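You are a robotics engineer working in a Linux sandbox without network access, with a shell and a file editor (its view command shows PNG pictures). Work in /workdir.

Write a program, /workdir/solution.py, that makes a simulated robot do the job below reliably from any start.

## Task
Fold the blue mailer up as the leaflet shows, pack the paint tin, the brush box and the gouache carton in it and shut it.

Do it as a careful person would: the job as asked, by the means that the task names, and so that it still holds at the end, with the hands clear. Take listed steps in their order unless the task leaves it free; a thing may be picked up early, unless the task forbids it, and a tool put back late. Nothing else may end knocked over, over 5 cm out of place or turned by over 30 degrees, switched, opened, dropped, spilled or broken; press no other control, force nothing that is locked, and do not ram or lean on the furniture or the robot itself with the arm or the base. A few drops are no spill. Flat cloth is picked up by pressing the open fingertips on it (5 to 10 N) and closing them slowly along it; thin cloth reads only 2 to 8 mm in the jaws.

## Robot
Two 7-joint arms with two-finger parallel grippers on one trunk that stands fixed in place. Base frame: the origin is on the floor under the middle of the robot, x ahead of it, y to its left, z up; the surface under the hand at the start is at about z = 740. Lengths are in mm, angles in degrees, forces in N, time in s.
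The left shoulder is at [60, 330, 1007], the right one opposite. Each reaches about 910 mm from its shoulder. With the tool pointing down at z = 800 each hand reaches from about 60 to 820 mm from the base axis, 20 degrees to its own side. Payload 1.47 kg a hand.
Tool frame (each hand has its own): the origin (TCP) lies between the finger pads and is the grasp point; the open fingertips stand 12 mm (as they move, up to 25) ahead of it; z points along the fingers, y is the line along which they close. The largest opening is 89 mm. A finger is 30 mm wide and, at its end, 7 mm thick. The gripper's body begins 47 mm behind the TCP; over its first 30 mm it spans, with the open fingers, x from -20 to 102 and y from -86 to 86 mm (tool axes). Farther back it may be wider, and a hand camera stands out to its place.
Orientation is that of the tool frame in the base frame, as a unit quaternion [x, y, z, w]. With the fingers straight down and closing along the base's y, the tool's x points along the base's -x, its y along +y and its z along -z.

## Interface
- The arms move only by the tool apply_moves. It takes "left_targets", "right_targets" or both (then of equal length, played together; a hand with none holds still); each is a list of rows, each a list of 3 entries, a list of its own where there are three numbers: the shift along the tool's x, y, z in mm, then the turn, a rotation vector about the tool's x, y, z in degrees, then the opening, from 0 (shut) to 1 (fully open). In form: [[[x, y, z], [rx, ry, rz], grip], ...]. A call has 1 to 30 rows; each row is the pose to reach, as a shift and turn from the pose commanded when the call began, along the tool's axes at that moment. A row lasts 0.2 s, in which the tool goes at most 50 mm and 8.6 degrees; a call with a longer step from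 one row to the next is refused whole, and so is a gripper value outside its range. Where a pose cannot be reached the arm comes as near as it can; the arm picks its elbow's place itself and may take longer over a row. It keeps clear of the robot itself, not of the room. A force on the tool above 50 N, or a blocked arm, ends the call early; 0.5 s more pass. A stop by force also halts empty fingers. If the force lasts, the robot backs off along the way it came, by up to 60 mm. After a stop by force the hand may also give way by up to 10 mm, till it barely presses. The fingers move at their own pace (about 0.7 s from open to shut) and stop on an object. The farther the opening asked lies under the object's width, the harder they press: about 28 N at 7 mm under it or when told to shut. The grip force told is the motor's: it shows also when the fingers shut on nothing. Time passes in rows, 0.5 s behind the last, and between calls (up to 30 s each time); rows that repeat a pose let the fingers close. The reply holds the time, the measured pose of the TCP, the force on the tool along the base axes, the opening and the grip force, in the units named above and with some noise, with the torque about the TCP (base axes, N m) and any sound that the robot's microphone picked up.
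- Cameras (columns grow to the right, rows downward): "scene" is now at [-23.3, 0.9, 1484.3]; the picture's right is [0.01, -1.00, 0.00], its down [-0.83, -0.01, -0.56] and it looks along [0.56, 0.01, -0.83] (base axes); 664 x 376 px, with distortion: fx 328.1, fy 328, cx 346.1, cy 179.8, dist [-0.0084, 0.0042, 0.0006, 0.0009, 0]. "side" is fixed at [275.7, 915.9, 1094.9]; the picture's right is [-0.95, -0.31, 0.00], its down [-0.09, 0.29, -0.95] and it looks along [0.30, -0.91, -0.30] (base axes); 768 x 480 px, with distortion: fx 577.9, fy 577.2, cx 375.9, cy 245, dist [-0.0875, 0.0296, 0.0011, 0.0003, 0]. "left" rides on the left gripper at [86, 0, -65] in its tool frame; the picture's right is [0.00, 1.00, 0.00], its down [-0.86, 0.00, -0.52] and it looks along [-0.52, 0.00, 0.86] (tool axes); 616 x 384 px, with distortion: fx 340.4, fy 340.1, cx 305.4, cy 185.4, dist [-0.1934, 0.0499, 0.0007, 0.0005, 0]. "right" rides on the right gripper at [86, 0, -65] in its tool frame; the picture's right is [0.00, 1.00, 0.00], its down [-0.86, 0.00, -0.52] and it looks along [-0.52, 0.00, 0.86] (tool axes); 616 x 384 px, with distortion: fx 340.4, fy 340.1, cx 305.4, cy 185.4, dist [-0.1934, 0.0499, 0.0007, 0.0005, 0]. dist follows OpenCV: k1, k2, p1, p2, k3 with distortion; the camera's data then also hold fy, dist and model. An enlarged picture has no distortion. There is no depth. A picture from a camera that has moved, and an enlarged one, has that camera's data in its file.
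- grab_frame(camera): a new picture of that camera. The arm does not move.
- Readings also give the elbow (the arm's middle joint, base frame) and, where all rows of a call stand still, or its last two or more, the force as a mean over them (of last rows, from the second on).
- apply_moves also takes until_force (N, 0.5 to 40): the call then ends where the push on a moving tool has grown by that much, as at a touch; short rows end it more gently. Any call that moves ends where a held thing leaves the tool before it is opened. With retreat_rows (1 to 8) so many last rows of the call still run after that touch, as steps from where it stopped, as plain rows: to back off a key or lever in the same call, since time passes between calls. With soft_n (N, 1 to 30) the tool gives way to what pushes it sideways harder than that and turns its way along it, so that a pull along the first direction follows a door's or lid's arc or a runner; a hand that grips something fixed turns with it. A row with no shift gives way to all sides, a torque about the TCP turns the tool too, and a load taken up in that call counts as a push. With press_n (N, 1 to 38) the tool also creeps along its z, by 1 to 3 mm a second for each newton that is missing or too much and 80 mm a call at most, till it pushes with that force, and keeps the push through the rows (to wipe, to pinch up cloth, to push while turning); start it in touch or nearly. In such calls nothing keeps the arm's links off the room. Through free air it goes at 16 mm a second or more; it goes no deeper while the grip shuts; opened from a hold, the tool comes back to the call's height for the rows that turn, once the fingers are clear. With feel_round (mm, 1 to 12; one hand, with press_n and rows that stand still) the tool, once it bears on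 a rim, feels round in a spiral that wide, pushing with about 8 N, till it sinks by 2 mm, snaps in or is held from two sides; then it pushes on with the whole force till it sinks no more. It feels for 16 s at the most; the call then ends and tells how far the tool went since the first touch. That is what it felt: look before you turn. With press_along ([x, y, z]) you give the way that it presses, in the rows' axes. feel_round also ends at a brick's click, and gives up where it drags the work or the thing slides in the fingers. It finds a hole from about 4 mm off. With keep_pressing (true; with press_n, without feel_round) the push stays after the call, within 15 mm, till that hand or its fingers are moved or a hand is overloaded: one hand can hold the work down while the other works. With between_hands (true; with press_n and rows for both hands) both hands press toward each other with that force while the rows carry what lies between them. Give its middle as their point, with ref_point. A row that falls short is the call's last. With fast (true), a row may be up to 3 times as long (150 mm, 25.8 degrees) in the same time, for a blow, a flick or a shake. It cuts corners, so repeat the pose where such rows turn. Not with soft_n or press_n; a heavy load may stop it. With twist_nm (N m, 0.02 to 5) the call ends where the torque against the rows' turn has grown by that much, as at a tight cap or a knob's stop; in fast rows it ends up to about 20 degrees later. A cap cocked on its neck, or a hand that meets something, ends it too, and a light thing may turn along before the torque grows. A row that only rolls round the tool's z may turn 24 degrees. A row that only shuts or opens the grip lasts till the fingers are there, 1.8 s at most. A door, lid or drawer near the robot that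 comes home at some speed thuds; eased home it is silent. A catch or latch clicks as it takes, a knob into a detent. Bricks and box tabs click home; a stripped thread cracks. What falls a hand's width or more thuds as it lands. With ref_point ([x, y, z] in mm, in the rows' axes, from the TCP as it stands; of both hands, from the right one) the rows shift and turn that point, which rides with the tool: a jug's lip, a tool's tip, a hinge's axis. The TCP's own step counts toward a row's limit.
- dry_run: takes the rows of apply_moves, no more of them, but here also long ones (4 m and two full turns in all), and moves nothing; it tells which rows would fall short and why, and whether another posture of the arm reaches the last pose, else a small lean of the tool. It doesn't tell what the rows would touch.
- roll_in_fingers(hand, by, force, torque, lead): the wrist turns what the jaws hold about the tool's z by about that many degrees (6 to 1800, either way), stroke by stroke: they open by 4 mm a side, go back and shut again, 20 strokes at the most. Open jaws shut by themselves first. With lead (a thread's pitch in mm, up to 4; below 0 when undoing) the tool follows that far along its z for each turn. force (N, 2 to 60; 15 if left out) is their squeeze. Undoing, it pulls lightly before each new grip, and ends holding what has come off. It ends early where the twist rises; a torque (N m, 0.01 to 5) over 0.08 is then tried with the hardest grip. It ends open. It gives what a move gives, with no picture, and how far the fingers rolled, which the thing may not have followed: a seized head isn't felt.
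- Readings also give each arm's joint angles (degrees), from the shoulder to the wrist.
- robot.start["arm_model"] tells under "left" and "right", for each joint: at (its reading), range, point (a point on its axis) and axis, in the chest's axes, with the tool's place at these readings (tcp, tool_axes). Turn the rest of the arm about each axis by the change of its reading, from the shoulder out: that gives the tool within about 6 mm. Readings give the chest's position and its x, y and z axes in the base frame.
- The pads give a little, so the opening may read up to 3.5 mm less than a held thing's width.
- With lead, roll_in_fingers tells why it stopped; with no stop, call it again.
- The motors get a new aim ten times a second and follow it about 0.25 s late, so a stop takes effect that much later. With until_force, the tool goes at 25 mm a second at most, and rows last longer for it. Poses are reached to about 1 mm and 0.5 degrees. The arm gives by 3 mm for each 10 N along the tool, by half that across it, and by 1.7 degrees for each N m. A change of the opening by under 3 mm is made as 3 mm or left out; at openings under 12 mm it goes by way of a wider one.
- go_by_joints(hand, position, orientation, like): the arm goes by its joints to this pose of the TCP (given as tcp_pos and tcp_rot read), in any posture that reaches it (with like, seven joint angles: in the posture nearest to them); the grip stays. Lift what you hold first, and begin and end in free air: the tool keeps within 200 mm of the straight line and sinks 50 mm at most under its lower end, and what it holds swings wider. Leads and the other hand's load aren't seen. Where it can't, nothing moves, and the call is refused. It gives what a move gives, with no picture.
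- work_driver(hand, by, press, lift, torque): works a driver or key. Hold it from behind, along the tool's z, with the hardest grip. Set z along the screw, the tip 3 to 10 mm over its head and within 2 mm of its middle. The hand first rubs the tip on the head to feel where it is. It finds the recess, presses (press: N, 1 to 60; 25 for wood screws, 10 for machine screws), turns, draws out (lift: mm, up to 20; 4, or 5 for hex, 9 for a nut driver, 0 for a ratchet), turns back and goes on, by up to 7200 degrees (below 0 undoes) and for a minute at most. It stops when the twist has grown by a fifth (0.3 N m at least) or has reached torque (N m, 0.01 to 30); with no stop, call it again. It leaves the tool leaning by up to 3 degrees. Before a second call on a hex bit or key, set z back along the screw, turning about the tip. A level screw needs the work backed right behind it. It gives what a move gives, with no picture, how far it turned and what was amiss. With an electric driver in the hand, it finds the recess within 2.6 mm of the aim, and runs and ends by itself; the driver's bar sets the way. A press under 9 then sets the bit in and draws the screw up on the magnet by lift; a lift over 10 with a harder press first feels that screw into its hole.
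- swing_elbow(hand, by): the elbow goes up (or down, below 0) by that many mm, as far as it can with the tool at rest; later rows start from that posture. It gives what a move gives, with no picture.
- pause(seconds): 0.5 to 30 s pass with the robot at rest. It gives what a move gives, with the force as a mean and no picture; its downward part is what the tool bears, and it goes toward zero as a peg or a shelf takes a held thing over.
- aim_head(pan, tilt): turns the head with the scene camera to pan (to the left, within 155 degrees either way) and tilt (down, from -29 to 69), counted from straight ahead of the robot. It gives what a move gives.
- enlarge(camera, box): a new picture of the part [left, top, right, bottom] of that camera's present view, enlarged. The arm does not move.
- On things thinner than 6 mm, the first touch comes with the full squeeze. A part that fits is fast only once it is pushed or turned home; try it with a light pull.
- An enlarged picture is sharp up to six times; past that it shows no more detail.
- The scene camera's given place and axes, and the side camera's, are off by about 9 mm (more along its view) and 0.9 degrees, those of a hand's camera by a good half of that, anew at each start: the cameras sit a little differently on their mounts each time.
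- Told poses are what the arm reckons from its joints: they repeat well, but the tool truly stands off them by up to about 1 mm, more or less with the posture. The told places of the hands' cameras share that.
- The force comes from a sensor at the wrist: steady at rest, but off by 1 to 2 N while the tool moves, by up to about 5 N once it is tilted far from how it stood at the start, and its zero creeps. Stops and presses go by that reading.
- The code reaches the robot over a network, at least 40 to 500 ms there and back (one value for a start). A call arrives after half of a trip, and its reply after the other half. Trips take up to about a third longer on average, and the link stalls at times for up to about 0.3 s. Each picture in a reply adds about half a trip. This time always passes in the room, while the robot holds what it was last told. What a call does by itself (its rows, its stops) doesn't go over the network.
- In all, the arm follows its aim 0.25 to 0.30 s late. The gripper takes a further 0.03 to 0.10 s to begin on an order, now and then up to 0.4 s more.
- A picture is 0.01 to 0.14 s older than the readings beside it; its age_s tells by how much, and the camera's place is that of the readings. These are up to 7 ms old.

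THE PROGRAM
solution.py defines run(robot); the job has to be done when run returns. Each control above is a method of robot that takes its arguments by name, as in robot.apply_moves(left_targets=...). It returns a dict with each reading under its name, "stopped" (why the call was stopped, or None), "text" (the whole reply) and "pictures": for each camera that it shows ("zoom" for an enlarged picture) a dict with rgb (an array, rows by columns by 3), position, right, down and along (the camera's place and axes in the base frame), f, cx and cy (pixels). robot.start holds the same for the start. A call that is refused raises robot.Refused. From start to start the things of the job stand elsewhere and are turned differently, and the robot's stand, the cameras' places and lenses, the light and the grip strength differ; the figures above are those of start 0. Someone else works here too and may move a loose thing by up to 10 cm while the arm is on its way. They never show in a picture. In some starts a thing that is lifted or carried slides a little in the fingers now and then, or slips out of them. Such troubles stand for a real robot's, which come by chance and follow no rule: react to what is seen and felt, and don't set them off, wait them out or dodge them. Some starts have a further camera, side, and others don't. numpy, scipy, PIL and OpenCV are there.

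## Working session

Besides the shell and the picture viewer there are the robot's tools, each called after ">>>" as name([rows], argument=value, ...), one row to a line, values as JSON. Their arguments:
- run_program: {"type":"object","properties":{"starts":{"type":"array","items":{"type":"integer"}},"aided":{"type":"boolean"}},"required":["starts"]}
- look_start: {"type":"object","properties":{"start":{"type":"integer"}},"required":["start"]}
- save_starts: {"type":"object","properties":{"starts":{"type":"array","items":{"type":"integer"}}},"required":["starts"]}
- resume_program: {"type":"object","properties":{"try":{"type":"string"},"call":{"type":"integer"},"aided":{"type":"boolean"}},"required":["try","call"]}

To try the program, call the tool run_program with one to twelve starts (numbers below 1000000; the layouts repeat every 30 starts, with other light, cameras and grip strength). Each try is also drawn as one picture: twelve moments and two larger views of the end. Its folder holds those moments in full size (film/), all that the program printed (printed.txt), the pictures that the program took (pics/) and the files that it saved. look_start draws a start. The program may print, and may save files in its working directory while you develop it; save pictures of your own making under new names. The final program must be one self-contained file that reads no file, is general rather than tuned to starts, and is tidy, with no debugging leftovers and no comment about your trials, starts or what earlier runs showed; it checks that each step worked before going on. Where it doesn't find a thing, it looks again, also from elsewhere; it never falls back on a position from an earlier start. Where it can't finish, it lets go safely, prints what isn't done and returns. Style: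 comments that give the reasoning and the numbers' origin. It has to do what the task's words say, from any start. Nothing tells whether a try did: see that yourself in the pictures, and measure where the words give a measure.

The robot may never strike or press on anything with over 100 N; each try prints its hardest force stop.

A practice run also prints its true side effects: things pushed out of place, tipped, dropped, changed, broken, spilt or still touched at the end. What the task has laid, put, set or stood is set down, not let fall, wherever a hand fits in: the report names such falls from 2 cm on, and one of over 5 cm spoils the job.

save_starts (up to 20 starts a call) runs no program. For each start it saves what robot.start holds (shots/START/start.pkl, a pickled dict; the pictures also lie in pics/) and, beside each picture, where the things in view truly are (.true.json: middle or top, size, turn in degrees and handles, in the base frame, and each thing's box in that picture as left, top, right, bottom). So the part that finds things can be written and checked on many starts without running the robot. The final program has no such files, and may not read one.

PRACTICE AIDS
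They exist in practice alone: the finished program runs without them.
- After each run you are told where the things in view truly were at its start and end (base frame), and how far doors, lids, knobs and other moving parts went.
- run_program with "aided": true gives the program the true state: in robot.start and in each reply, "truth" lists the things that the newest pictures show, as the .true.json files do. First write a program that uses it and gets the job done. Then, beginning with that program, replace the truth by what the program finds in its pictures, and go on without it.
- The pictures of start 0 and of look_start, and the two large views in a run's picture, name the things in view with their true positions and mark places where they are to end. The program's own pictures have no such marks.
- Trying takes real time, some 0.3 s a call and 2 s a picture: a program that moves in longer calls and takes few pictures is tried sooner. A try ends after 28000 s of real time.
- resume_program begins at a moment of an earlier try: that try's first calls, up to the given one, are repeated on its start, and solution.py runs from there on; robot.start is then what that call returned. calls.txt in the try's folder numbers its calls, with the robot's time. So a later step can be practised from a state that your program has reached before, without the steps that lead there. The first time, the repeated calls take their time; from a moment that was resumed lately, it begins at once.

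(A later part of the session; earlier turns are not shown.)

```bash
cd /workdir; cat src/6_pack.py
```

```text
# ----------------------------------------------------------------------------------- packing

BOARD = 9.0              # the thickness of the board that the goods lie on
BITE = 8.5               # how far the fingertips reach down a good's sides: they thicken above that

# Side by side the goods would leave no room for fingers, so they are stacked in the middle.
TIN = Good("the paint tin", "red", 125, 52, 16, rounding=1.4)
BRUSH_BOX = Good("the brush box", "green", 160, 36, 16)
CARTON = Good("the gouache carton", "white", 90, 26, 17)
GOODS = (TIN, BRUSH_BOX, CARTON)


def opening_way(place, slope=80):
    """The left hand's shut fingers, from before the upright lid to where it lies flat behind."""
    slopes = np.linspace(max(slope + 20, 100), -5, 12)
    return [place.pose(on_lid(s, slope) + (-50, -PAD_HALF, 0), DOWN, vec(0, 1, 0), 0)
            for s, slope in [(210, slopes[0])] + [(150, slope) for slope in slopes]]


PACK_STATION = Station(Place(440, 130, -90), RIGHT, [(-90, 235), (0, 240), (90, 235)],
                       lambda place: [opening_way(place)[::4]])


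def open_lid(job):
    """Bend the lid back until it stays at about 40 degrees, clear of the hand that packs."""
    rig = job.rig
    job.hold(PACK_STATION)
    box = job.look({"lid": 15})
    if box.slope > 48:
        poses = opening_way(box.place, box.slope)
        rig.go(LEFT, jaws(0))
        rig.fly(LEFT, *poses[::4])
        rig.go(LEFT, *poses, step=25)
        rig.pause(3)
        rig.go(LEFT, *poses[:3:-2], shifted(poses[3], 50 * UP))
        rig.park(LEFT)
        job.expect({"lid": -52})
    job.leave_wall()
    if job.look({"lid": 12, "flap": 12, "left wing": 10, "right wing": 10}).slope > 52:
        raise Trouble("the lid does not stay open")


def true_up_again(job):
    """The rest of the work is done here, and the right hand's camera is to guide the packing."""
    job.look()
    job.true_up(RIGHT, ((170, 10, 30), (-95, 10, -30), (-10, -10, 0)), MAILER_SPREAD, FAR)


def bed(good):
    """The height at which a good is to lie in the tray."""
    return CARD + sum(other.height for other in GOODS[:[other.name for other in GOODS].index(good.name)])


def refind(good, views, reach, spread):
    """Fit a good that lies within this reach of where it is thought to be; its sides may be in
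    the light or in the shade."""
    fits = []
    for sides in (True, False):
        guess, _ = search(good.but(dict(sides=sides)), views[-1], good["x"] + vec(-reach, reach),
                          good["y"] + vec(-reach, reach), good["yaw"] + np.arange(-15, 16, 3))
        fits.append(fit(guess, views, spread, (6, 4, 3, 2.5)))
    found = max(fits, key=lambda found: found.support)
    if found.support < 0.55:
        raise Trouble(f"{good.name} is not where it seemed to be")
    return found.body


def find(job, good):
    """Search all of the table for a good, and fit it to an enlarged picture."""
    room, eyes = job.room, job.eyes
    wide = eyes.grab("scene")
    good = good.but(dict(x=500.0, y=-100.0, z=TABLE + BOARD + good.height / 2))
    good, _ = search(good, wide, (220, 850), (-500, 500), range(0, 180, 12),
                     lambda points: room.lookup(room.low, points))
    # If its line of sight leads into the tray, it lies there and not on the board.
    sight = good.middle - wide.position
    x, y, z = good.middle + sight * (bed(good) - BOARD) / sight[2]
    if (np.abs(job.box.place.local((x, y, z))[:2]) < (HALF_U, HALF_V)).all():
        good = good.but(dict(x=x, y=y, z=z))
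    view = eyes.close_up(np.vstack(good.faces()), 70).hide(job.box.faces(["front"]))
    return refind(good, [view], 30, PLACE_SPREAD)


def is_packed(job, good):
    """Whether it lies in the tray, clear of where the wings (u = 90) and the flap come down."""
    corners = job.box.place.local(np.vstack(good.faces()))
    return np.abs(corners[:, 0]).max() < 84.5 and np.abs(corners[:, 1]).max() < 45


def over_good(place, good, u, w, facing, gap=None):
    """A hand with its jaws across a good's width; the point is between its fingertips."""
    return place.pose((u, 0, w), DOWN, vec(facing, 0, 0), gap, (0, 0, tip_ahead(good.width)))


def pick_up(job, good):
    """Grip a good.  Returns how the hand lies on it: the turn of its camera, and how far off its
    middle it holds it."""
    rig, eyes = job.rig, job.eyes

    def on(depth, u=0, gap=None):
        top = good["z"] + good.height / 2 - TABLE
        return over_good(good.place, good, u, top - depth, facing, gap)

    def merit(choice):
        nonlocal good, facing
        good, facing = choice
        way = [on(-75), on(BITE), on(-90)] + [over_good(job.box.place, good, 0, w, facing) for w in (110, 10)]
        return rig.plan(RIGHT, way).score - abs(wrap(good["yaw"] - job.box["yaw"])) / 20

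    facing = 1
    good, facing = max(itertools.product((good, good.but({"yaw": good["yaw"] + 180})), (1, -1)), key=merit)
    rig.go(RIGHT, jaws(good.width + 24))
    rig.fly(RIGHT, on(-75), on(BITE), *(over_good(job.box.place, good, 0, w, facing) for w in (110, 10)))
    # The hand's camera is the truer one.  Its two pictures give the height as well, and the last
    # shows that the good is still there.
    views = []
    for height, reach in ((75, 30), (14, 8)):
        rig.go(RIGHT, on(-height), STAY, step=25)
        views.append(eyes.grab("right"))
        good = refind(good, views, reach, dict(x=8, y=8, yaw=4, z=6))
    for spare, u in ((12, 0), (6, 0), (6, 20), (6, -20)):      # a neighbour may lie close by
        rig.go(RIGHT, on(-8, u, good.width + spare), STAY, STAY, step=15)
        rig.go(RIGHT, on(BITE, u), step=5, until_force=5)
        if rig.measured(RIGHT).p[2] < on(5.5).p[2]:
            rig.grip(RIGHT, good.name, good.width, good.width - 5)
            return facing, u
        rig.go(RIGHT, on(-8, u), step=15)
    raise Trouble(f"the fingers find no room beside {good.name}")


def pack(job, good):
    """Set a good in the middle of the tray, on the ones before it."""
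    rig = job.rig
    rig.park(RIGHT)
    job.look()
    good = find(job, good)
    if is_packed(job, good):
        return
    facing, u = pick_up(job, good)
    taken = rig.told[RIGHT]._replace(gap=None)
    tips = good.height - BITE                    # over the good's underside

    def above(w):
        return over_good(job.box.place, good, u, w + tips, facing)

    high = above(RIM + 15)
    lifted = shifted(taken, UP * (high.p[2] - taken.p[2]))
    try:
        rig.go(RIGHT, lifted, high, STAY, step=25)
        job.look()
        rig.go(RIGHT, above(RIM + 15), STAY, step=15)
        rig.go(RIGHT, above(bed(good) - 5), step=4, until_force=4)
        if rig.measured(RIGHT).p[2] > above(bed(good) + 15).p[2]:
            raise Trouble(f"{good.name} caught on something")
    except Trouble:
        if RIGHT in rig.holds:                   # back to where it came from
            rig.go(RIGHT, rig.told[RIGHT]._replace(p=vec(*rig.told[RIGHT].p[:2], high.p[2])), lifted,
                   shifted(taken, 15 * UP), step=25)
            rig.go(RIGHT, shifted(taken, 5 * DOWN), step=4, until_force=4)
            rig.release(RIGHT, good.width + 8)
        raise
    rig.release(RIGHT, good.width + 4)
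    rig.go(RIGHT, above(bed(good) + 15), step=8)
    rig.go(RIGHT, above(130))
    rig.park(RIGHT)
    job.look()
    if not is_packed(job, find(job, good)):
        raise Trouble(f"{good.name} does not lie as it should")


# ---------------------------------------------------------------------------------- shutting

def fold_flap(job):
    """Pinch the tuck flap's right corner and fold it to 120 degrees; it stays at about 70."""
    rig = job.rig
    rig.park(RIGHT)
    box = job.look({"lid": 8, "flap": 25})
    if box["flap"] > 58:
        return
    place, slope = box.place, box.slope

    def pinch(fold, gap=None):
        along = lid_axes(slope + fold)[0]
        return place.pose(on_lid(LID, slope) + 30 * along + (62, 0, 0),
                          -vec(cos(24), 0, 0) - along * sin(24), -along, gap)

    start = pinch(box["flap"], 45)
    turning = [pinch(fold) for fold in np.linspace(box["flap"], 120, 13)]
    rig.fly(RIGHT, drawn_back(start, 100), *turning[::3])
    rig.go(RIGHT, drawn_back(start, 55), step=25)
    job.confirm(place)
    rig.go(RIGHT, start, STAY, step=25)
    rig.grip(RIGHT, "the tuck flap", CARD)
    rig.go(RIGHT, *turning, *wait(6), turn=5)
    rig.go(RIGHT, *(pinch(fold) for fold in range(110, 69, -10)), turn=5)
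    rig.release(RIGHT, 35)
    rig.go(RIGHT, drawn_back(rig.told[RIGHT], 100))
    rig.park(RIGHT)
    job.expect({"flap": 69})
    if job.look({"lid": 8, "flap": 15})["flap"] < 58:
        raise Trouble(f"the tuck flap stands at {job.box['flap']:.0f} degrees only")


def spread_wings(job):
    """Bend both wings back to square: there is only 10 mm between the brush box and the walls.

    The hands pull against each other, each with its inner finger behind a wing's edge.
    """
    rig, place, slope = job.rig, job.box.place, job.box.slope

    def hook(side, fold):
        pose = on_wing(place, side, on_lid(62, slope), slope, 78, 40, 48, -1, 45)
        return shifted(pose, place.R @ (side * (9.2 + 59 * cos(fold)), 0, 0))

    ways = {side: [drawn_back(hook(side, 113), 80), hook(side, 113), hook(side, 87)] for side in HAND}
    for side in HAND:
        rig.fly(side, *ways[side])
    rig.move({side: [way[1], STAY] for side, way in ways.items()}, step=20)
    rig.move({side: [way[2], *wait(0.6), way[1]] for side, way in ways.items()}, step=6)
    rig.move({side: [way[0]] for side, way in ways.items()}, step=20)
    job.expect({"left wing": 88, "right wing": 88})


def fold_wings(job):
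    """Fold both wings flat on the lid, so that they stay a little past square, and raise the lid.

    One hand or the other always has hold of the lid, for the tray would slide away from a push.
    """
    rig = job.rig
    box = job.look({"lid": 8, "left wing": 30, "right wing": 30})
    place, slope = box.place, box.slope

    def pinch(side, fold, slope=slope, gap=None):
        return on_wing(place, side, on_lid(71, slope), slope, fold, 25, 18, 1, gap)

    def astride(side, u, height, slope=slope, spare=4):
        # One finger sweeps the wing, this high over the lid; the other lies behind it as an anvil.
        along, inward = lid_axes(slope)
        gap = height + CARD + spare
        return place.pose(on_lid(71, slope) + (gap / 2 - MID - spare) * inward + (side * u, 0, 0),
                          vec(-side, 0, 0), -along, gap, (0, 0, tip_ahead(gap)))

    def sweeping(side, slope=slope):
        # The anvil must not slide under load, or it curls up: so the hand first goes all the way
        # in, on the wing's arc, and only then shuts.
        return ([astride(side, 135, 38, slope)]
                + [astride(side, WING_U + 46 * cos(fold), 46 * sin(fold) - 1, slope) for fold in range(70, 131, 15)]
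                + [astride(side, 61, height, slope, 0) for height in (30, 24, 18, 12)])

    def flat(side, slope):
        return astride(side, 61, 6, slope, 0)._replace(gap=0)

    starts = {side: pinch(side, box[f"{HAND[side]} wing"], gap=45) for side in HAND}
    turning = {side: [pinch(side, fold, 28) for fold in np.linspace(box[f"{HAND[side]} wing"], 90, 10)[1:]]
               for side in HAND}
    for side in HAND:
        rig.fly(side, drawn_back(starts[side], 90), starts[side], *turning[side][2::3])
    rig.move({side: [drawn_back(starts[side], 55)] for side in HAND}, step=25)
    job.confirm(place)
    rig.move({side: [starts[side], STAY] for side in HAND}, step=25)
    rig.move({side: [jaws(0)] for side in HAND})
    for side in HAND:
        rig.grip(side, "the lid's wing", CARD)
    # A first fold leaves the wings at 50 degrees, which the open jaws can span.
    rig.move({side: turning[side] + wait(2) for side in HAND}, turn=5)
    rig.move({side: [pinch(side, fold, 28) for fold in (80, 70, 60)] + [pinch(side, 50)] for side in HAND}, turn=5)
    job.expect({"left wing": 50, "right wing": 50})
    for side in (RIGHT, LEFT):
        rig.release(side, 30)
        rig.go(side, drawn_back(rig.told[side], 70))
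        rig.fly(side, astride(side, 190, 38), *(flat(side, s) for s in (slope, 80, 125)))
        rig.go(side, sweeping(side)[0], step=20)
        rig.go(side, *sweeping(side), STAY, flat(side, slope), step=7)
        rig.grip(side, "the wing flat on the lid", 2 * CARD)
    # Taken on to 125 degrees, the lid stays about upright.
    rig.move({side: [flat(side, s) for s in np.linspace(slope, 125, 12)] + wait(4) for side in HAND}, turn=5)
    rig.move({side: [flat(side, s) for s in np.linspace(125, 101, 4)] for side in HAND}, turn=5)
    job.expect({"lid": 9, "left wing": 103, "right wing": 103})
    for side in (LEFT, RIGHT):
        rig.holds.pop(side)
        rig.go(side, *sweeping(side, 101)[::-1], step=8)
        rig.go(side, astride(side, 220, 38, 101))
    spread_wings(job)
    for side in HAND:
        rig.park(side)
    box = job.look({"lid": 8, "flap": 8, "left wing": 12, "right wing": 12})
    if min(box["left wing"], box["right wing"]) < 78:
        raise Trouble("a wing would not clear its side wall")


def shut_lid(job):
    """Bring the lid down with one finger on it and one on the flap, which steers the flap inside."""
    rig = job.rig
    box = job.look({"lid": 8, "flap": 8})
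    place, gap = box.place, 58

    def steadying(u, w):
        return place.pose((-u, -15, w), vec(sin(20), 0, -cos(20)), vec(-1, 0, 0), 0, (-PAD_HALF, 0, TIP))

    def on_flap(slope, fold, r):
        along, inward = lid_axes(slope + fold)
        return place.pose(on_lid(LID, slope) + r * along - MID * inward + (15, gap / 2, 0), DOWN, vec(1, 0, 0),
                          gap, (0, 0, tip_ahead(gap)))

    def on_top(slope, s, deeper=0):
        return place.pose(on_lid(s, slope) - MID * lid_axes(slope)[1] + (15, -gap / 2, -deeper), DOWN,
                          vec(1, 0, 0), gap, (0, 0, tip_ahead(gap)))

    rig.go(LEFT, jaws(0))
    rig.fly(LEFT, steadying(220, 150), steadying(97, 70))
    rig.go(LEFT, steadying(130, 100))
    job.confirm(place)
    rig.go(LEFT, steadying(97, 84), STAY)
    rig.touch(LEFT, steadying(97, 55))
    rig.press(LEFT, 12)
    start = on_flap(box.slope, box["flap"], 45)
    tuck = [on_flap(*corner) for corner in ((108, 77, 44), (120, 86, 42), (135, 98, 38), (142, 106, 35),
                                            (150, 111, 30), (158, 108, 23))]
    home = [on_top(*corner) for corner in ((163, 62), (170, 78), (178, 85), (180, 85, 3), (180, 85, 6))]
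    rig.go(RIGHT, jaws(gap))
    rig.fly(RIGHT, shifted(start, place.R @ (150, 0, 70)), start, *tuck[::2], home[-1])
    rig.go(RIGHT, shifted(start, 60 * UP), start, STAY)
    rig.go(RIGHT, *tuck, step=6)
    rig.go(RIGHT, *home, STAY, step=4)
    rig.pause(8)
    rig.go(RIGHT, on_top(180, 85, -70), step=10)
    rig.go(LEFT, steadying(110, 110), steadying(160, 170))
    job.expect({"lid": 90, "flap": 90, "left wing": 92, "right wing": 92})
    for side in HAND:
        rig.park(side)
    if job.look({"lid": 10}).slope < 174:
        raise Trouble(f"the lid stands {180 - job.box.slope:.0f} degrees open")


# ----------------------------------------------------------------------------------- the job

TRIES = 4

STEPS = (
    ("finding the mailer", survey),
    ("folding up the front wall", fold_front),
    ("folding up the back wall", fold_back),
    *((f"folding in the {HAND[side]} ears", partial(fold_ears, side=side)) for side in (LEFT, RIGHT)),
    *((f"locking the {HAND[side]} side wall", partial(lock_side, side=side)) for side in (RIGHT, LEFT)),
    ("opening the lid wide", open_lid),
    ("measuring the tray", true_up_again),
    *((f"packing {good.name}", partial(pack, good=good)) for good in GOODS),
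    ("folding the tuck flap", fold_flap),
    ("folding the lid's wings", fold_wings),
    ("shutting the lid", shut_lid))


def run(robot):
    job = Job(robot)
    for number, (name, step) in enumerate(STEPS):
        for _ in range(TRIES):
            try:
                step(job)
                break
            except Trouble as trouble:
                print(f"Trouble in {name}: {trouble}.")
                job.let_go()
        else:
            print("Not done: " + ", ".join(name for name, _ in STEPS[number:]) + ".")
            return
    print("The mailer is folded, packed and shut.")
```

```bash
cd /workdir; cat dev/hook.py; echo ------; cat dev/lib.py; echo -----; cat dev/vl.py dev/tr.sh dev/ed.py; echo ----; cat dev/fake.py; ls runs | tail -12
```

```text
# ---- dev hook
import pickle as _pk, base64 as _b64, zlib as _zl
np.set_printoptions(precision=1, suppress=True, linewidth=200)
import builtins as _bi
def print(*a,**k):
    t=' '.join(map(str,a)); open('log.txt','a').write(t+'\n')
    if VERB or not t.startswith(('   fit','==','   NOTE')) and 'left the tool' not in t or 'hardest' in t or 'thud' in t or 'leant' in t: _bi.print(t)
TRUTH={}; STATE=None; FIRST=0; LAST=99; VERB=1; MOM=0; LOOKS=[]
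TN={'front':'front wall','back':'back wall','flap':'tuck flap','left wing':'left lid wing','right wing':'right lid wing'}
ab=lambda n:''.join(w[0] for w in n.split()).upper() if ' ' in n else n
class Proxy:
    def __init__(s,r): s._r=r; s.start=dict(r.start); s.Refused=r.Refused; s.n=0; s.t=0; s.hp=''; s.note(r.start)
    def note(s,o):
        s.t=o.get('time_s',s.t)
        for t in o.get('truth',[]): TRUTH[t['name'].replace('blue mailer ','')]=dict(t,at=s.n)
    def __getattr__(s,n):
        f=getattr(s._r,n)
        def g(**k):
            try: o=f(**k)
            except s.Refused as e: print('   REFUSED',s.n,n,str(e)[:150]); raise
            s.n+=1; s.note(o)
            if o.get('stopped') and 'as much as' not in o['stopped']: print('   STOP',s.n,o['stopped'][:130])
            for l in o['text'].splitlines():
                if l.startswith('heard') or 'out of reach' in l or 'leant' in l or ('hardest press' in l and l!=s.hp): print('   NOTE',s.n,l[:200])
                if 'hardest press' in l: s.hp=l
            if 'left_force' in o:
                wr=JOB.rig.arms[RIGHT].wall_room(JOB.rig.arms[RIGHT].balls(np.array(o['right_joint angles']),o['right_opening']))
                if wr<-6 and s.n>1: print(f'   WALL {s.n} {wr:.0f}')
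            if 'left_force' in o and JOB.box:
                P=JOB.box.place; ff=lambda x:','.join(f'{a:.0f}' for a in x); m=TRUTH.get('blue mailer'); line=f"{s.n} {n[:5]} {s.t:.0f}s"
                for h in ('left','right'):
                    tip=P.local(o[h+'_tcp_pos']+Rotation.from_quat(o[h+'_tcp_rot']).apply([0,0,24]))
                    if np.linalg.norm(tip)<330: line+=f" |{h[0]} {ff(tip)} F{ff(P.R.T@o[h+'_force'])} g{o[h+'_opening']:.0f}"+(f" M{ff(100*P.R.T@o[h+'_moment'])} G{o[h+'_grip_force']:.0f}" if MOM else '')
                line+=' | '+' '.join(sorted(f"{ab(n)}={t['now']:.0f}" for n,t in TRUTH.items() if 'now' in t and abs(t['now'])>1.5 and t['at']==s.n))
                if m and m['at']==s.n: line+=f" @{ff(P.local(m['centre']))} {m['yaw']-P.yaw:.0f}"+(f" t{m['tilt']}" if m['tilt'] else '')
                open('trace.txt','a').write(line+'\n')
            return o
        return g
def save(name,obj): open(name,'wb').write(_zl.compress(_pk.dumps(obj),1))
def pack_view(v):
    return dict(camera=v.camera,png=cv2.imencode('.png',v.raw.astype(np.uint8))[1].tobytes(),told=v.told,focal=v.focal,centre=v.centre,lens=v.lens,open=cv2.imencode('.png',(v.open*255).astype(np.uint8))[1].tobytes())
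GN={'red':'paint tin','green':'brush box','white':'gouache carton'}
def versus(b,names):
    if isinstance(b,Good):
        t=TRUTH.get(GN[b.colour]); return 'no truth' if not t else f"{b.colour} err {vec(*(b.middle-t['centre']),wrap(b['yaw']-t['yaw'],180))}"+('' if t['at']>=JOB.rig.robot.n-1 else ' old')
    m=TRUTH.get('blue mailer'); o=f"({b['x']:.0f},{b['y']:.0f},{b['yaw']:.0f})"
    if m: o+=f" e({b['x']-m['centre'][0]:.0f},{b['y']-m['centre'][1]:.0f},{b['yaw']-m['yaw']:.0f})"+(f"t{m['tilt']}" if m['tilt'] else '')+('' if m['at']>=JOB.rig.robot.n-1 else 'old')
    for n in names:
        if n in b.CUT and (names[n]!=4 or abs(b[n]-TRUTH.get(TN.get(n,n),{'now':b[n]})['now'])>6 and TRUTH[TN.get(n,n)]['at']>=JOB.rig.robot.n-1): t=TRUTH.get(TN.get(n,n)); o+=f" {ab(n)}={b[n]:.0f}"+(f"/{t['now']:.0f}"+('' if t['at']>=JOB.rig.robot.n-1 else '?') if t else '')
    return o
_fit=fit; LASTFIT=[]
def fit(body,views,spread,*a,**k):
    f=_fit(body,views,spread,*a,**k)
    if not isinstance(body,Good): print(f'   fit {JOB.rig.robot.n} s{f.support:.2f} c{cover(f.body,views[0])/100:.0f}',versus(f.body,spread))
    if not a or a[0]!=FAR or len(views)>1 or cover(f.body,views[0])>cover(LASTFIT[0].body,views[0]): keep(body,views,spread,f)
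    LASTFIT[:]=[f]; return f
def keep(body,views,spread,f):
    save(f'look_{JOB.rig.robot.n:03d}.pkl',dict(views=[pack_view(v) for v in views],mounts=dict(JOB.eyes.mounts),colours=JOB.eyes.colours,kind=body.colour,prior=body.values,expected=JOB.box.values if JOB.box else None,found=f.body.values,spread=spread,truth=TRUTH,n=JOB.rig.robot.n))
_refind=refind
def refind(good,views,reach,spread):
    global fit
    L=[]; outer=fit
    def fit(*a,**k): L.append(_fit(*a,**k)); return L[-1]
    try: return _refind(good,views,reach,spread)
    finally:
        fit=outer; f=max(L,key=lambda f:f.support); keep(good,views,spread,f)
        print(f'   fit {JOB.rig.robot.n}',views[-1].camera,'/'.join(f'{x.support:.2f}' for x in L),versus(f.body,spread))
def angles(): return ' '.join(sorted(f"{ab(n)}={t['now']:.0f}" for n,t in TRUTH.items() if 'now' in t and abs(t['now'])>1.5))
P3=lambda p:(p.x,p.y,p.yaw)
def dump(job):
    h=job.eyes.head; r=job.room.__dict__
    return dict(n=job.rig.robot.n,start={k:job.rig.robot.start[k] for k in ('arm_model','chest position','chest axes')},now={k:v for k,v in job.rig.now.items() if k.startswith(('left_','right_'))},
      box=job.box.values,room={k:(v.astype(np.int16) if k in('inside','free') else v) for k,v in r.items() if k!='grid'},mounts=job.eyes.mounts,colours=job.eyes.colours,
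      head=dict(camera='scene',raw=np.zeros(h.raw.shape,np.uint8),told=h.told,focal=h.focal,centre=h.centre,lens=h.lens),told={k:tuple(v) for k,v in job.rig.told.items()},holds=job.rig.holds,
      held=job.held and (job.held.side,P3(job.held.place),job.held.facing),places={P3(k):P3(v) for k,v in job.places.items()},
      rest={k:v for k,v in job.__dict__.items() if k not in('rig','eyes','box','room','held','places')},truth=TRUTH)
def restore(r,S):
    r.start={**S['now'],**S['start'],**r.start}; r.n=S['n']; job=Job(r); TRUTH.update({**S['truth'],**TRUTH})
    job.box=Mailer(0,0,0).but(S['box']); job.room=object.__new__(Room); job.room.__dict__.update(S['room'],grid=table_grid(Room.X,Room.Y,Room.CELL))
    job.rig.arms[RIGHT].bound=min(-445,S['room'].get('right_end',Room.Y[0]+5*np.percentile(np.argmax(S['room']['inside'][65:130]>0,axis=1),75))+45)
    job.eyes.mounts=S['mounts']; job.eyes.colours=S['colours']; job.eyes.head=object.__new__(View); job.eyes.head.__dict__.update(S['head'])
    job.rig.told={k:Pose(*v) for k,v in S['told'].items()}; job.rig.holds=S['holds']; job.__dict__.update({k:v for k,v in S['rest'].items() if k!='front_at_rest'}); job.locked=S['rest'].get('locked',{s for s in HAND if job.box[HAND[s]+' outer wall']>80}); job.rig.things=lambda:[job.box.balls(),job.room.balls]
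    W={P3(s.wish):s.wish for s in (BACK_STATION,PACK_STATION,*SIDE_STATIONS.values())}; job.places={W[k]:Place(*v) for k,v in S['places'].items() if k in W}
    if S['held']: side,p,f=S['held']; job.held=Hold(side,next((q for q in job.places.values() if P3(q)==p),Place(*p)),f)
    return job
_run=run; _Job=Job
def run(robot):
    global JOB,Job,STEPS
    r=Proxy(robot); JOB=restore(r,_pk.loads(_zl.decompress(_b64.b64decode(STATE)))) if STATE else Job(r); Job=lambda robot:JOB
    def wrapped(k,name,step):
        def f(job):
            try: step(job)
            except Trouble: print('   at call',r.n,angles()); raise
            if job.room: save(f'state_{k+1}.pkl',dump(job))
            print(f'== {k} {name[-24:]} n={r.n} t={r.t:.0f}',angles() if VERB>1 else '')
        return f
    STEPS=[(name,wrapped(k,name,step)) for k,(name,step) in enumerate(STEPS)][FIRST:LAST]
    _run(r); print(angles())
------
import glob,json,pickle,time,sys
exec(compile(''.join(open(_f).read() for _f in sorted(glob.glob('/workdir/src/[0-9]_*.py'))),'/workdir/solution.py','exec'))
from PIL import Image
np.set_printoptions(precision=1,suppress=True,linewidth=200)
exec(open('/workdir/dev/lay.py').read())
class StartOnly:
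    Refused=type('Refused',(Exception,),{})
    def __init__(s,n): s.start=pickle.load(open(f'/workdir/shots/{n}/start.pkl','rb'))
def overlay(view,body,scale=1,all_=False):
    im=np.clip(view.raw*(140/np.median(view.raw))**0.7,0,255).astype(np.uint8); im[view.open<0.5]=im[view.open<0.5]*0.75
    im=cv2.resize(im,None,fx=scale,fy=scale,interpolation=cv2.INTER_CUBIC)
    F=body.faces(); pairs,n=view.rim(F); P=view.project(np.vstack(F))
    px=lambda p:tuple(int(c*16) for c in (p+0.5)*scale-0.5)
    if all_:
        for i in view.shown(F): cv2.polylines(im,[np.array([px(p) for p in view.project(F[i])],np.int32)],True,(255,160,0),1,cv2.LINE_AA,4)
    if len(pairs):
        m=P[pairs].mean(1); d=view.edges(body.colour,m,n,4)
        for a,e in zip(m,d): cv2.circle(im,px(a),18,(255,0,0) if np.isnan(e) else (255,255,0) if abs(e)>1.5 else (0,255,0),-1,cv2.LINE_AA,4)
    return im
def sheet(ims,cols,w,out='/workdir/view/m.png',labels=None):
    h=int(w*0.6); W=np.zeros((h*((len(ims)+cols-1)//cols),w*cols,3),np.uint8)
    for i,im in enumerate(ims):
        s=min(w/im.shape[1],h/im.shape[0]); im=cv2.resize(im,(int(im.shape[1]*s),int(im.shape[0]*s)),interpolation=cv2.INTER_AREA)
        if labels: cv2.putText(im,str(labels[i]),(3,13),0,0.45,(255,255,0),1,cv2.LINE_AA)
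        W[h*(i//cols):,w*(i%cols):][:im.shape[0],:im.shape[1]]=im
    Image.fromarray(W).save(out)
import zlib
def load(p): return pickle.loads(zlib.decompress(open(p,'rb').read()))
def unpack_view(d,mounts,colours):
    v=object.__new__(View); v.camera=d['camera']; v.raw=cv2.imdecode(np.frombuffer(d['png'],np.uint8),-1).astype(np.float32); v.told=d['told']; v.focal=d['focal']; v.centre=d['centre']; v.lens=d['lens']; v.open=cv2.imdecode(np.frombuffer(d['open'],np.uint8),-1).astype(np.float32)/255
    v.remount(mounts[v.camera]); v.balance(colours[v.camera]); return v
def room_pic(room,view):
    im=sample(view.raw,view.project(room.grid)); im=np.clip(im*(140/np.median(view.raw))**0.7,0,255).astype(np.uint8)
    im=cv2.resize(im,None,fx=2,fy=2); 
    for m,c in (((room.inside>0).astype(np.uint8),(0,255,0)),(room.taken,(255,0,0))):
        cs,_=cv2.findContours(cv2.resize(m,None,fx=2,fy=2,interpolation=cv2.INTER_NEAREST),cv2.RETR_LIST,cv2.CHAIN_APPROX_NONE); cv2.drawContours(im,cs,-1,c,1)
    return np.ascontiguousarray(im[::-1,::-1])

def getlook(p):
    D=load(p); V=[unpack_view(d,D['mounts'],D['colours']) for d in D['views']]
    b={'blue':Mailer(0,0,0),'red':TIN,'green':BRUSH_BOX,'white':CARTON}[D['kind']]
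    return D,V,b.but(D['prior']),b.but(D['found'])
-----
exec(open('/workdir/dev/lib.py').read())
# vl.py run n n n ...   overlays of saved looks
d=sorted(glob.glob(f'/workdir/runs/{sys.argv[1]}*'))[0]; ims=[]; L=[]
for n in sys.argv[2:]:
    D,V,p,f=getlook(f'{d}/look_{int(n):03d}.pkl'); ims+=[overlay(v,f,2,True) for v in V]; L+=[n]*len(V)
c=1 if len(ims)==1 else 2 if len(ims)<5 else 3
sheet(ims,c,{1:900,2:700,3:560}[c],labels=L)
#!/bin/bash
# tr.sh RUN from to  : trace without the tray's angles
sed 's/BW=[0-9]* //; s/FW=[0-9]* //; s/ [LR][BFI][EW]=[0-9]*//g; s/ [LR]OW=[0-9]*//g; s/ [LR]WT=[0-9]*//g' /workdir/runs/$1*/trace.txt | awk -v a=$2 -v b=$3 '$1>=a && $1<=b' | cut -c1-150
def sub(f,a,b):
    f='/workdir/src/'+f if '/' not in f else f
    s=open(f).read(); assert s.count(a)==1,(f,a,s.count(a)); open(f,'w').write(s.replace(a,b))
def cut(f,a,b,new):
    f='/workdir/src/'+f if '/' not in f else f
    s=open(f).read(); assert s.count(a)==1,(f,a,s.count(a)); i=s.index(a); j=s.index(b,i+1) if b else len(s); open(f,'w').write(s[:i]+new+s[j:])
----
exec(open('/workdir/dev/lib.py').read())
DBG=len(sys.argv)==2
class Fake(StartOnly):
    def __init__(s,n):
        super().__init__(n); r=Rig(s); s.arms=r.arms; s.q={k:r.read(k,'joint angles') for k in HAND}; s.cmd=dict(r.told); s.t=0; s.stat={}; s.job=None; s.f=0; s.via=0; b=r.balls(RIGHT); s.y0=(b[:,1]-b[:,3]).min()
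    def low(s,k,v):
        if v<s.stat.get(k,(999,))[0]: s.stat[k]=(v,s.t)
    def check(s,side,kind):
        a=s.arms[side]; q=s.q[side]; B=a.balls(q,s.cmd[side].gap)
        s.low('jnt',np.minimum(q-a.low,a.high-q).min()); s.low('elb',q[3]-25)
        O=s.arms[-side].balls(s.q[-side],s.cmd[-side].gap); D=np.linalg.norm(B[:,None,:3]-O[None,:,:3],axis=2)-B[:,None,3]-O[None,:,3]; s.low('arm'+kind,D.min())
        if D.min()<3 and DBG: i,j=np.unravel_index(D.argmin(),D.shape); print('  near',kind,side,round(D.min()),i-len(B),j-len(O),B[i],O[j],q)
        s.low('wall'+kind,(B[:,1]-B[:,3]).min()-min(s.job.rig.arms[RIGHT].bound,s.y0 if s.t<8 else 0)); s.low('tab',(B[:-8,2]-B[:-8,3]).min()-TABLE)
        if s.job.room is not None:
            tall=s.job.room.balls[s.job.room.balls[:,2]>TABLE+70]
            if len(tall): s.low('leaf',clearance(B,tall)+15)
            if kind=='F': s.low('boxF',clearance(B,s.job.box.balls()))
    def reply(s,stopped=None,text=''):
        o=dict(stopped=stopped,text=text,time_s=s.t); s.f=2-s.f
        for k,h in HAND.items():
            p,R,g=s.cmd[k]; o.update({h+'_tcp_pos':p,h+'_tcp_rot':Rotation.from_matrix(R).as_quat(),h+'_opening':4.5 if g<1 else g+(5 if round(g) in (31,21,47) else 0),h+'_joint angles':s.q[k],h+'_force':vec(s.t*3%17,0,25)})
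        return o
    def apply_moves(s,until_force=None,**k):
        T={side:k[h+'_targets'] for side,h in HAND.items() if h+'_targets' in k}; n=len(next(iter(T.values()))); c0=dict(s.cmd); text=''; stop=None
        if until_force and until_force<5: n=max(1,int(n*0.45 if until_force==2 else n*0.9)); stop='as much as was asked'
        for i in range(n):
            for side,rows in T.items():
                d,r,g=rows[i]; p,R,_=c0[side]; P=Pose(p+R@d,R@Rotation.from_rotvec(np.radians(r)).as_matrix(),g*FULL); assert 0<=g<=1,g
                assert np.linalg.norm(P.p-s.cmd[side].p)<=50 and np.linalg.norm(turn_of(P.R.T@s.cmd[side].R))<8.6
                q=s.arms[side].reach(P,s.q[side])
                if q is None: text='hand out of reach'; continue
                s.q[side]=q; s.cmd[side]=P
                if abs(P.gap-10)<0.01: text+='\nheard: click, click'
            if i%3==0 or i==n-1:
                for side in T: s.check(side,'')
        s.t+=0.2*n+1; return s.reply(stop,text)
    def go_by_joints(s,hand,position,orientation,like):
        side=LEFT if hand=='left' else RIGHT; q0=s.q[side]; q1=np.array(like)
        for q in np.linspace(q0,q1,int(abs(q1-q0).max()/8)+3): s.q[side]=q; s.check(side,'F')
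        s.cmd[side]=Pose(np.array(position),Rotation.from_quat(orientation).as_matrix(),s.cmd[side].gap); s.t+=2+abs(q1-q0).max()/60; return s.reply()
    def pause(s,seconds): s.t+=seconds+0.5; return s.reply()
    def aim_head(s,**k): return s.reply()
NAMES={'red':'paint tin','green':'brush box','white':'gouache carton'}
Rig.exert=lambda s,f:None
def test(n,only=None,verbose=False,shift=(0,0,0)):
    global find,fit,refind,is_packed
    r=Fake(n); job=Job(r); r.job=job; T=layout(n); m=T['blue mailer']
    job.box=Mailer(*m['centre'][:2],m['yaw']); v=job.eyes.view('scene',r.start['pictures']['scene']); job.room=Room([v],job.box)
    job.box=Mailer(*(vec(*m['centre'][:2],m['yaw'])+shift))
    job.rig.arms[RIGHT].bound=min(-445,job.room.right_end+45)
    job.rig.things=lambda:[job.box.balls(),job.room.balls]
    def look(folds=None,states=({},)):
        job.box=job.box.but(states[-1] if len(states)==2 else states[0]); return job.box
    job.look=look
    job.eyes.grab=lambda c:type('V',(),dict(camera=c)); job.eyes.close_up=lambda *a:type('V',(),dict(camera='scene',hide=None))
    def find(job,g):
        t=T.get(NAMES[g.colour]) or T['goods board']; return g.but(dict(x=t['centre'][0],y=t['centre'][1],yaw=t['yaw'],z=757))
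    refind=lambda g,*a,**k:g; seq=itertools.cycle((False,True)); is_packed=lambda *a:next(seq)
    fit=lambda b,*a,**k: Fit(b,1,dict(x=0,y=0))
    LIM=dict(jnt=6,elb=0,arm=5,armF=5,wall=-3,wallF=-3,tab=5,leaf=10,boxF=5); out=[]; t0=time.time()
    for name,step in (('park',lambda job:[job.rig.park(s) for s in (RIGHT,LEFT)]+[job.true_up(LEFT, ((95, 15, 60), (10, 0, 0), (-85, -5, -60)),0,0)]),)+STEPS[1:only]:
        r.stat={}
        try: step(job)
        except Trouble as t: out.append(f'{name}: TROUBLE {t}'); break
        bad={k:round(v[0]) for k,v in r.stat.items() if verbose or v[0]<LIM[k]}
        if bad: out.append(f'{name[-22:]}: {bad}'.replace("'",''))
    print(n,f't={r.t:.0f} cpu={time.time()-t0:.0f}',' '.join(f'({p.x:.0f},{p.y:.0f},{p.yaw:.0f})' for p in job.places.values()),*out,sep='\n   ' if verbose else ' | ',flush=True)
if __name__=='__main__':
    for n in sys.argv[1:]: test(int(n),verbose=len(sys.argv)==2)
067_start0
068_start0
069_start0
070_start0
071_start1
071_start2
071_start3
071_start4
072_start3
073_start1
074_start2
075_start1
```

```bash
cd /workdir; export OMP_NUM_THREADS=1; cat runs/075_start1/log.txt | cut -c1-200; ls runs/075_start1 | head -80; python3 dev/vl.py 075 300
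```

```text
   fit 122 s0.90 c691 (480,300,-112) e(4,-1,0)t1 RBE=112/81 ROW=52/0? RWT=43/-0? RIW=67/70
   fit 122 s0.89 c691 (480,300,-112) e(4,-1,0)t1 RBE=112/81 ROW=52/0? RWT=43/-0? RIW=67/70
   STOP 133 stopped in row 3 (right hand): the held thing left the tool; the commanded pose is now the measured one
   STOP 147 stopped in row 3 (right hand): the held thing left the tool; the commanded pose is now the measured one
   NOTE 147 heard: click, click
   STOP 148 stopped in row 11 (right hand): the held thing left the tool; the commanded pose is now the measured one
   fit 155 s0.89 c636 (481,304,-113) e(2,-1,-1)t1 ROW=91/90? RWT=81/85? RIW=99/94
   fit 155 s0.87 c636 (482,305,-112) e(3,-0,-0)t1 ROW=90/90? RWT=81/85? RIW=99/94
== 5 king the right side wall n=155 t=397 
   fit 157 s0.96 c635 (436,235,-112) e(2,-0,-0)
   fit 157 s0.94 c636 (436,235,-112) e(2,-0,-0)
   at call 157 BW=88 FW=89 LBE=81 LFE=79 RBE=90 RFE=90 RIW=95 ROW=90 RWT=85 lid=-16
Trouble in locking the left side wall: the mailer is 8 mm and 0 degrees off its place.
   fit 162 s0.98 c747 (436,235,-112) e(2,-0,-0)
   fit 162 s0.98 c747 (436,235,-112) e(2,-0,-0)
   fit 165 s0.93 c178 (436,235,-112) e(2,-0,-0)
   fit 165 s0.93 c178 (436,235,-112) e(2,-0,-0)
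   fit 169 s0.91 c187 (433,230,-112) e(3,1,-0)t1
   fit 169 s0.92 c187 (433,230,-112) e(3,1,-0)t1
   fit 170 s0.91 c188 (433,230,-112) e(3,1,-0)t1 LOW=-0/0 LWT=0/-0? LIW=0/-0?
   fit 170 s0.93 c188 (433,230,-112) e(3,1,-0)t1 LOW=-0/0 LWT=0/-0? LIW=0/-0?
   NOTE 182 heard: click, click
   fit 191 s0.88 c110 (434,231,-112) e(4,-0,0)t1 LOW=90/90? LWT=81/90 LIW=99/89
   fit 191 s0.89 c110 (434,231,-112) e(4,-0,0)t1 LOW=90/90? LWT=81/90 LIW=99/89
== 6 cking the left side wall n=191 t=469 
   fit 193 s0.95 c307 (443,132,-90) e(4,1,0)t1 LIW=99/89
   fit 193 s0.95 c307 (443,132,-90) e(4,1,0)t1 LIW=99/89
   fit 194 s0.96 c308 (443,132,-90) e(4,1,0)t1 lid=-16/-16 LIW=99/89
   fit 194 s0.96 c308 (443,132,-90) e(4,1,0)t1 lid=-16/-16 LIW=99/89
   fit 205 s0.84 c734 (442,130,-90) e(2,0,-0) lid=-55/-56? flap=2/-1? LW=-1/-1 LWT=81/90 LIW=99/89 RW=-1/0
   fit 205 s0.84 c734 (442,130,-90) e(2,0,-0) lid=-55/-56? flap=2/-1? LW=-1/-1 LWT=81/90 LIW=99/89 RW=-1/0
== 7 opening the lid wide n=205 t=497 
   fit 206 s0.85 c733 (442,130,-90) e(2,0,-0) LWT=81/90 LIW=99/89
   fit 206 s0.85 c733 (442,130,-90) e(2,0,-0) LWT=81/90 LIW=99/89
   fit 218 s0.94 c729 (442,130,-90) e(2,-0,0) LWT=81/90 LIW=99/89
== 8 measuring the tray n=218 t=519 
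   fit 219 s0.85 c729 (442,130,-90) e(2,-0,0) LWT=81/90 LIW=99/89
   fit 219 s0.86 c729 (442,130,-90) e(2,-0,0) LWT=81/90 LIW=99/89
   fit 221 scene 1.00/0.34 red err [ 1.2  3.2  0.  -0.3]
   fit 225 right 0.84/1.00 red err [ 0.7  0.5  0.2 -0.2]
   fit 227 right 0.95/0.94 red err [ 0.1  0.4 -1.  -0.2]
   fit 232 s0.91 c259 (442,130,-90) e(2,-0,0) LWT=81/90 LIW=99/89
   fit 232 s0.91 c259 (442,130,-90) e(2,-0,0) LWT=81/90 LIW=99/89
   fit 239 s0.86 c609 (445,130,-90) e(3,-1,0) LWT=80/90 LIW=99/89
   fit 239 s0.86 c609 (445,130,-90) e(3,-1,0) LWT=80/90 LIW=99/89
   fit 241 scene 0.96/1.00 red err [ 1.4 -0.5  0.  -0.2]
== 9 packing the paint tin n=241 t=550 
   fit 242 s0.84 c609 (445,130,-90) e(3,-1,0) LWT=80/90 LIW=99/89
   fit 242 s0.84 c609 (445,130,-90) e(3,-1,0) LWT=80/90 LIW=99/89
   fit 244 scene 1.00/0.54 green err [ 2.3  3.2  0.  -0.3]
   fit 248 right 1.00/1.00 green err [-0.5  0.7 -3.4 -0.2]
   fit 250 right 1.00/1.00 green err [-1.2  0.6 -3.9 -0.2]
   fit 255 s0.91 c156 (445,130,-90) e(3,-1,0) LWT=80/90 LIW=99/89
   fit 255 s0.90 c156 (445,130,-90) e(3,-1,0) LWT=80/90 LIW=99/89
   fit 262 s0.86 c582 (445,130,-90) e(3,-1,0) LWT=80/90 LIW=99/89
   fit 262 s0.86 c582 (445,130,-90) e(3,-1,0) LWT=80/90 LIW=99/89
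   fit 264 scene 0.49/1.00 green err [ 0.4 -0.4  0.   0.4]
== 10 packing the brush box n=264 t=579 
   fit 265 s0.84 c581 (445,130,-90) e(3,-1,0) LWT=80/90 LIW=99/89
   fit 265 s0.84 c581 (445,130,-90) e(3,-1,0) LWT=80/90 LIW=99/89
   fit 267 scene 0.95/1.00 white err [ 0.8  2.5  0.5 -0.2]
   fit 271 right 0.82/1.00 white err [-0.4  0.4 -1.6 -0.2]
   fit 273 right 0.85/1.00 white err [-0.8  0.4 -2.3 -0.1]
   fit 278 s0.90 c171 (445,130,-90) e(3,-1,0) LWT=80/90 LIW=99/89
   fit 278 s0.91 c170 (445,130,-90) e(3,-1,0) LWT=80/90 LIW=99/89
   fit 285 s0.86 c564 (445,130,-90) e(3,-1,0) LWT=80/90 LIW=99/89
   fit 285 s0.85 c564 (445,130,-90) e(3,-1,0) LWT=80/90 LIW=99/89
   fit 287 scene 0.90/1.00 white err [ 0.5 -0.4  0.5  0.1]
== 11 cking the gouache carton n=287 t=608 
   fit 288 s0.84 c564 (445,130,-90) e(3,-1,0) lid=-55/-55? flap=1/-1? LWT=80/90 LIW=99/89
   fit 288 s0.84 c564 (445,130,-90) e(3,-1,0) lid=-55/-55? flap=1/-1? LWT=80/90 LIW=99/89
   fit 291 s0.85 c564 (445,130,-90) e(3,-1,0)
   fit 291 s0.85 c564 (445,130,-90) e(3,-1,0)
   fit 300 s0.77 c523 (443,129,-89) e(2,-0,-0) lid=-56/-56? flap=31/70 LWT=80/90 LIW=99/89
   fit 300 s0.77 c523 (443,129,-89) e(2,-0,-0) lid=-56/-56? flap=31/70 LWT=80/90 LIW=99/89
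   at call 300 BW=90 FW=90 LBE=90 LFE=90 LIW=89 LOW=90 LWT=90 RBE=90 RFE=90 RIW=95 ROW=90 RWT=84 TF=70 lid=-56
Trouble in folding the tuck flap: the tuck flap stands at 31 degrees only.
   fit 301 s0.76 c524 (443,129,-89) e(2,-0,-0) lid=-56/-56? flap=24/70 LWT=80/90 LIW=99/89
   fit 301 s0.76 c524 (443,129,-89) e(2,-0,-0) lid=-56/-56? flap=24/70 LWT=80/90 LIW=99/89
   fit 304 s0.78 c524 (443,129,-89) e(2,-0,-0) flap=24/70
   fit 304 s0.78 c524 (443,129,-89) e(2,-0,-0) flap=24/70
   at call 306 BW=90 FW=90 LBE=90 LFE=90 LIW=89 LOW=90 LWT=90 RBE=90 RFE=90 RIW=95 ROW=90 RWT=84 TF=70 lid=-54
Trouble in folding the tuck flap: the right hand did not get the tuck flap (it reads 0.0 mm).
Not done: folding the tuck flap, folding the lid's wings, shutting the lid.
BW=90 FW=90 LBE=90 LFE=90 LIW=89 LOW=90 LWT=90 RBE=90 RFE=90 RIW=95 ROW=90 RWT=84 TF=70 lid=-54
calls.txt
film
film.png
log.txt
look_122.pkl
look_155.pkl
look_157.pkl
look_162.pkl
look_165.pkl
look_169.pkl
look_170.pkl
look_191.pkl
look_193.pkl
look_194.pkl
look_205.pkl
look_206.pkl
look_218.pkl
look_219.pkl
look_221.pkl
look_225.pkl
look_227.pkl
look_232.pkl
look_239.pkl
look_241.pkl
look_242.pkl
look_244.pkl
look_248.pkl
look_250.pkl
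look_255.pkl
look_262.pkl
look_264.pkl
look_265.pkl
look_267.pkl
look_271.pkl
look_273.pkl
look_278.pkl
look_285.pkl
look_287.pkl
look_288.pkl
look_291.pkl
look_300.pkl
look_301.pkl
look_304.pkl
pics
printed.txt
solution.py
state_10.pkl
state_11.pkl
state_12.pkl
state_6.pkl
state_7.pkl
state_8.pkl
state_9.pkl
trace.txt
```

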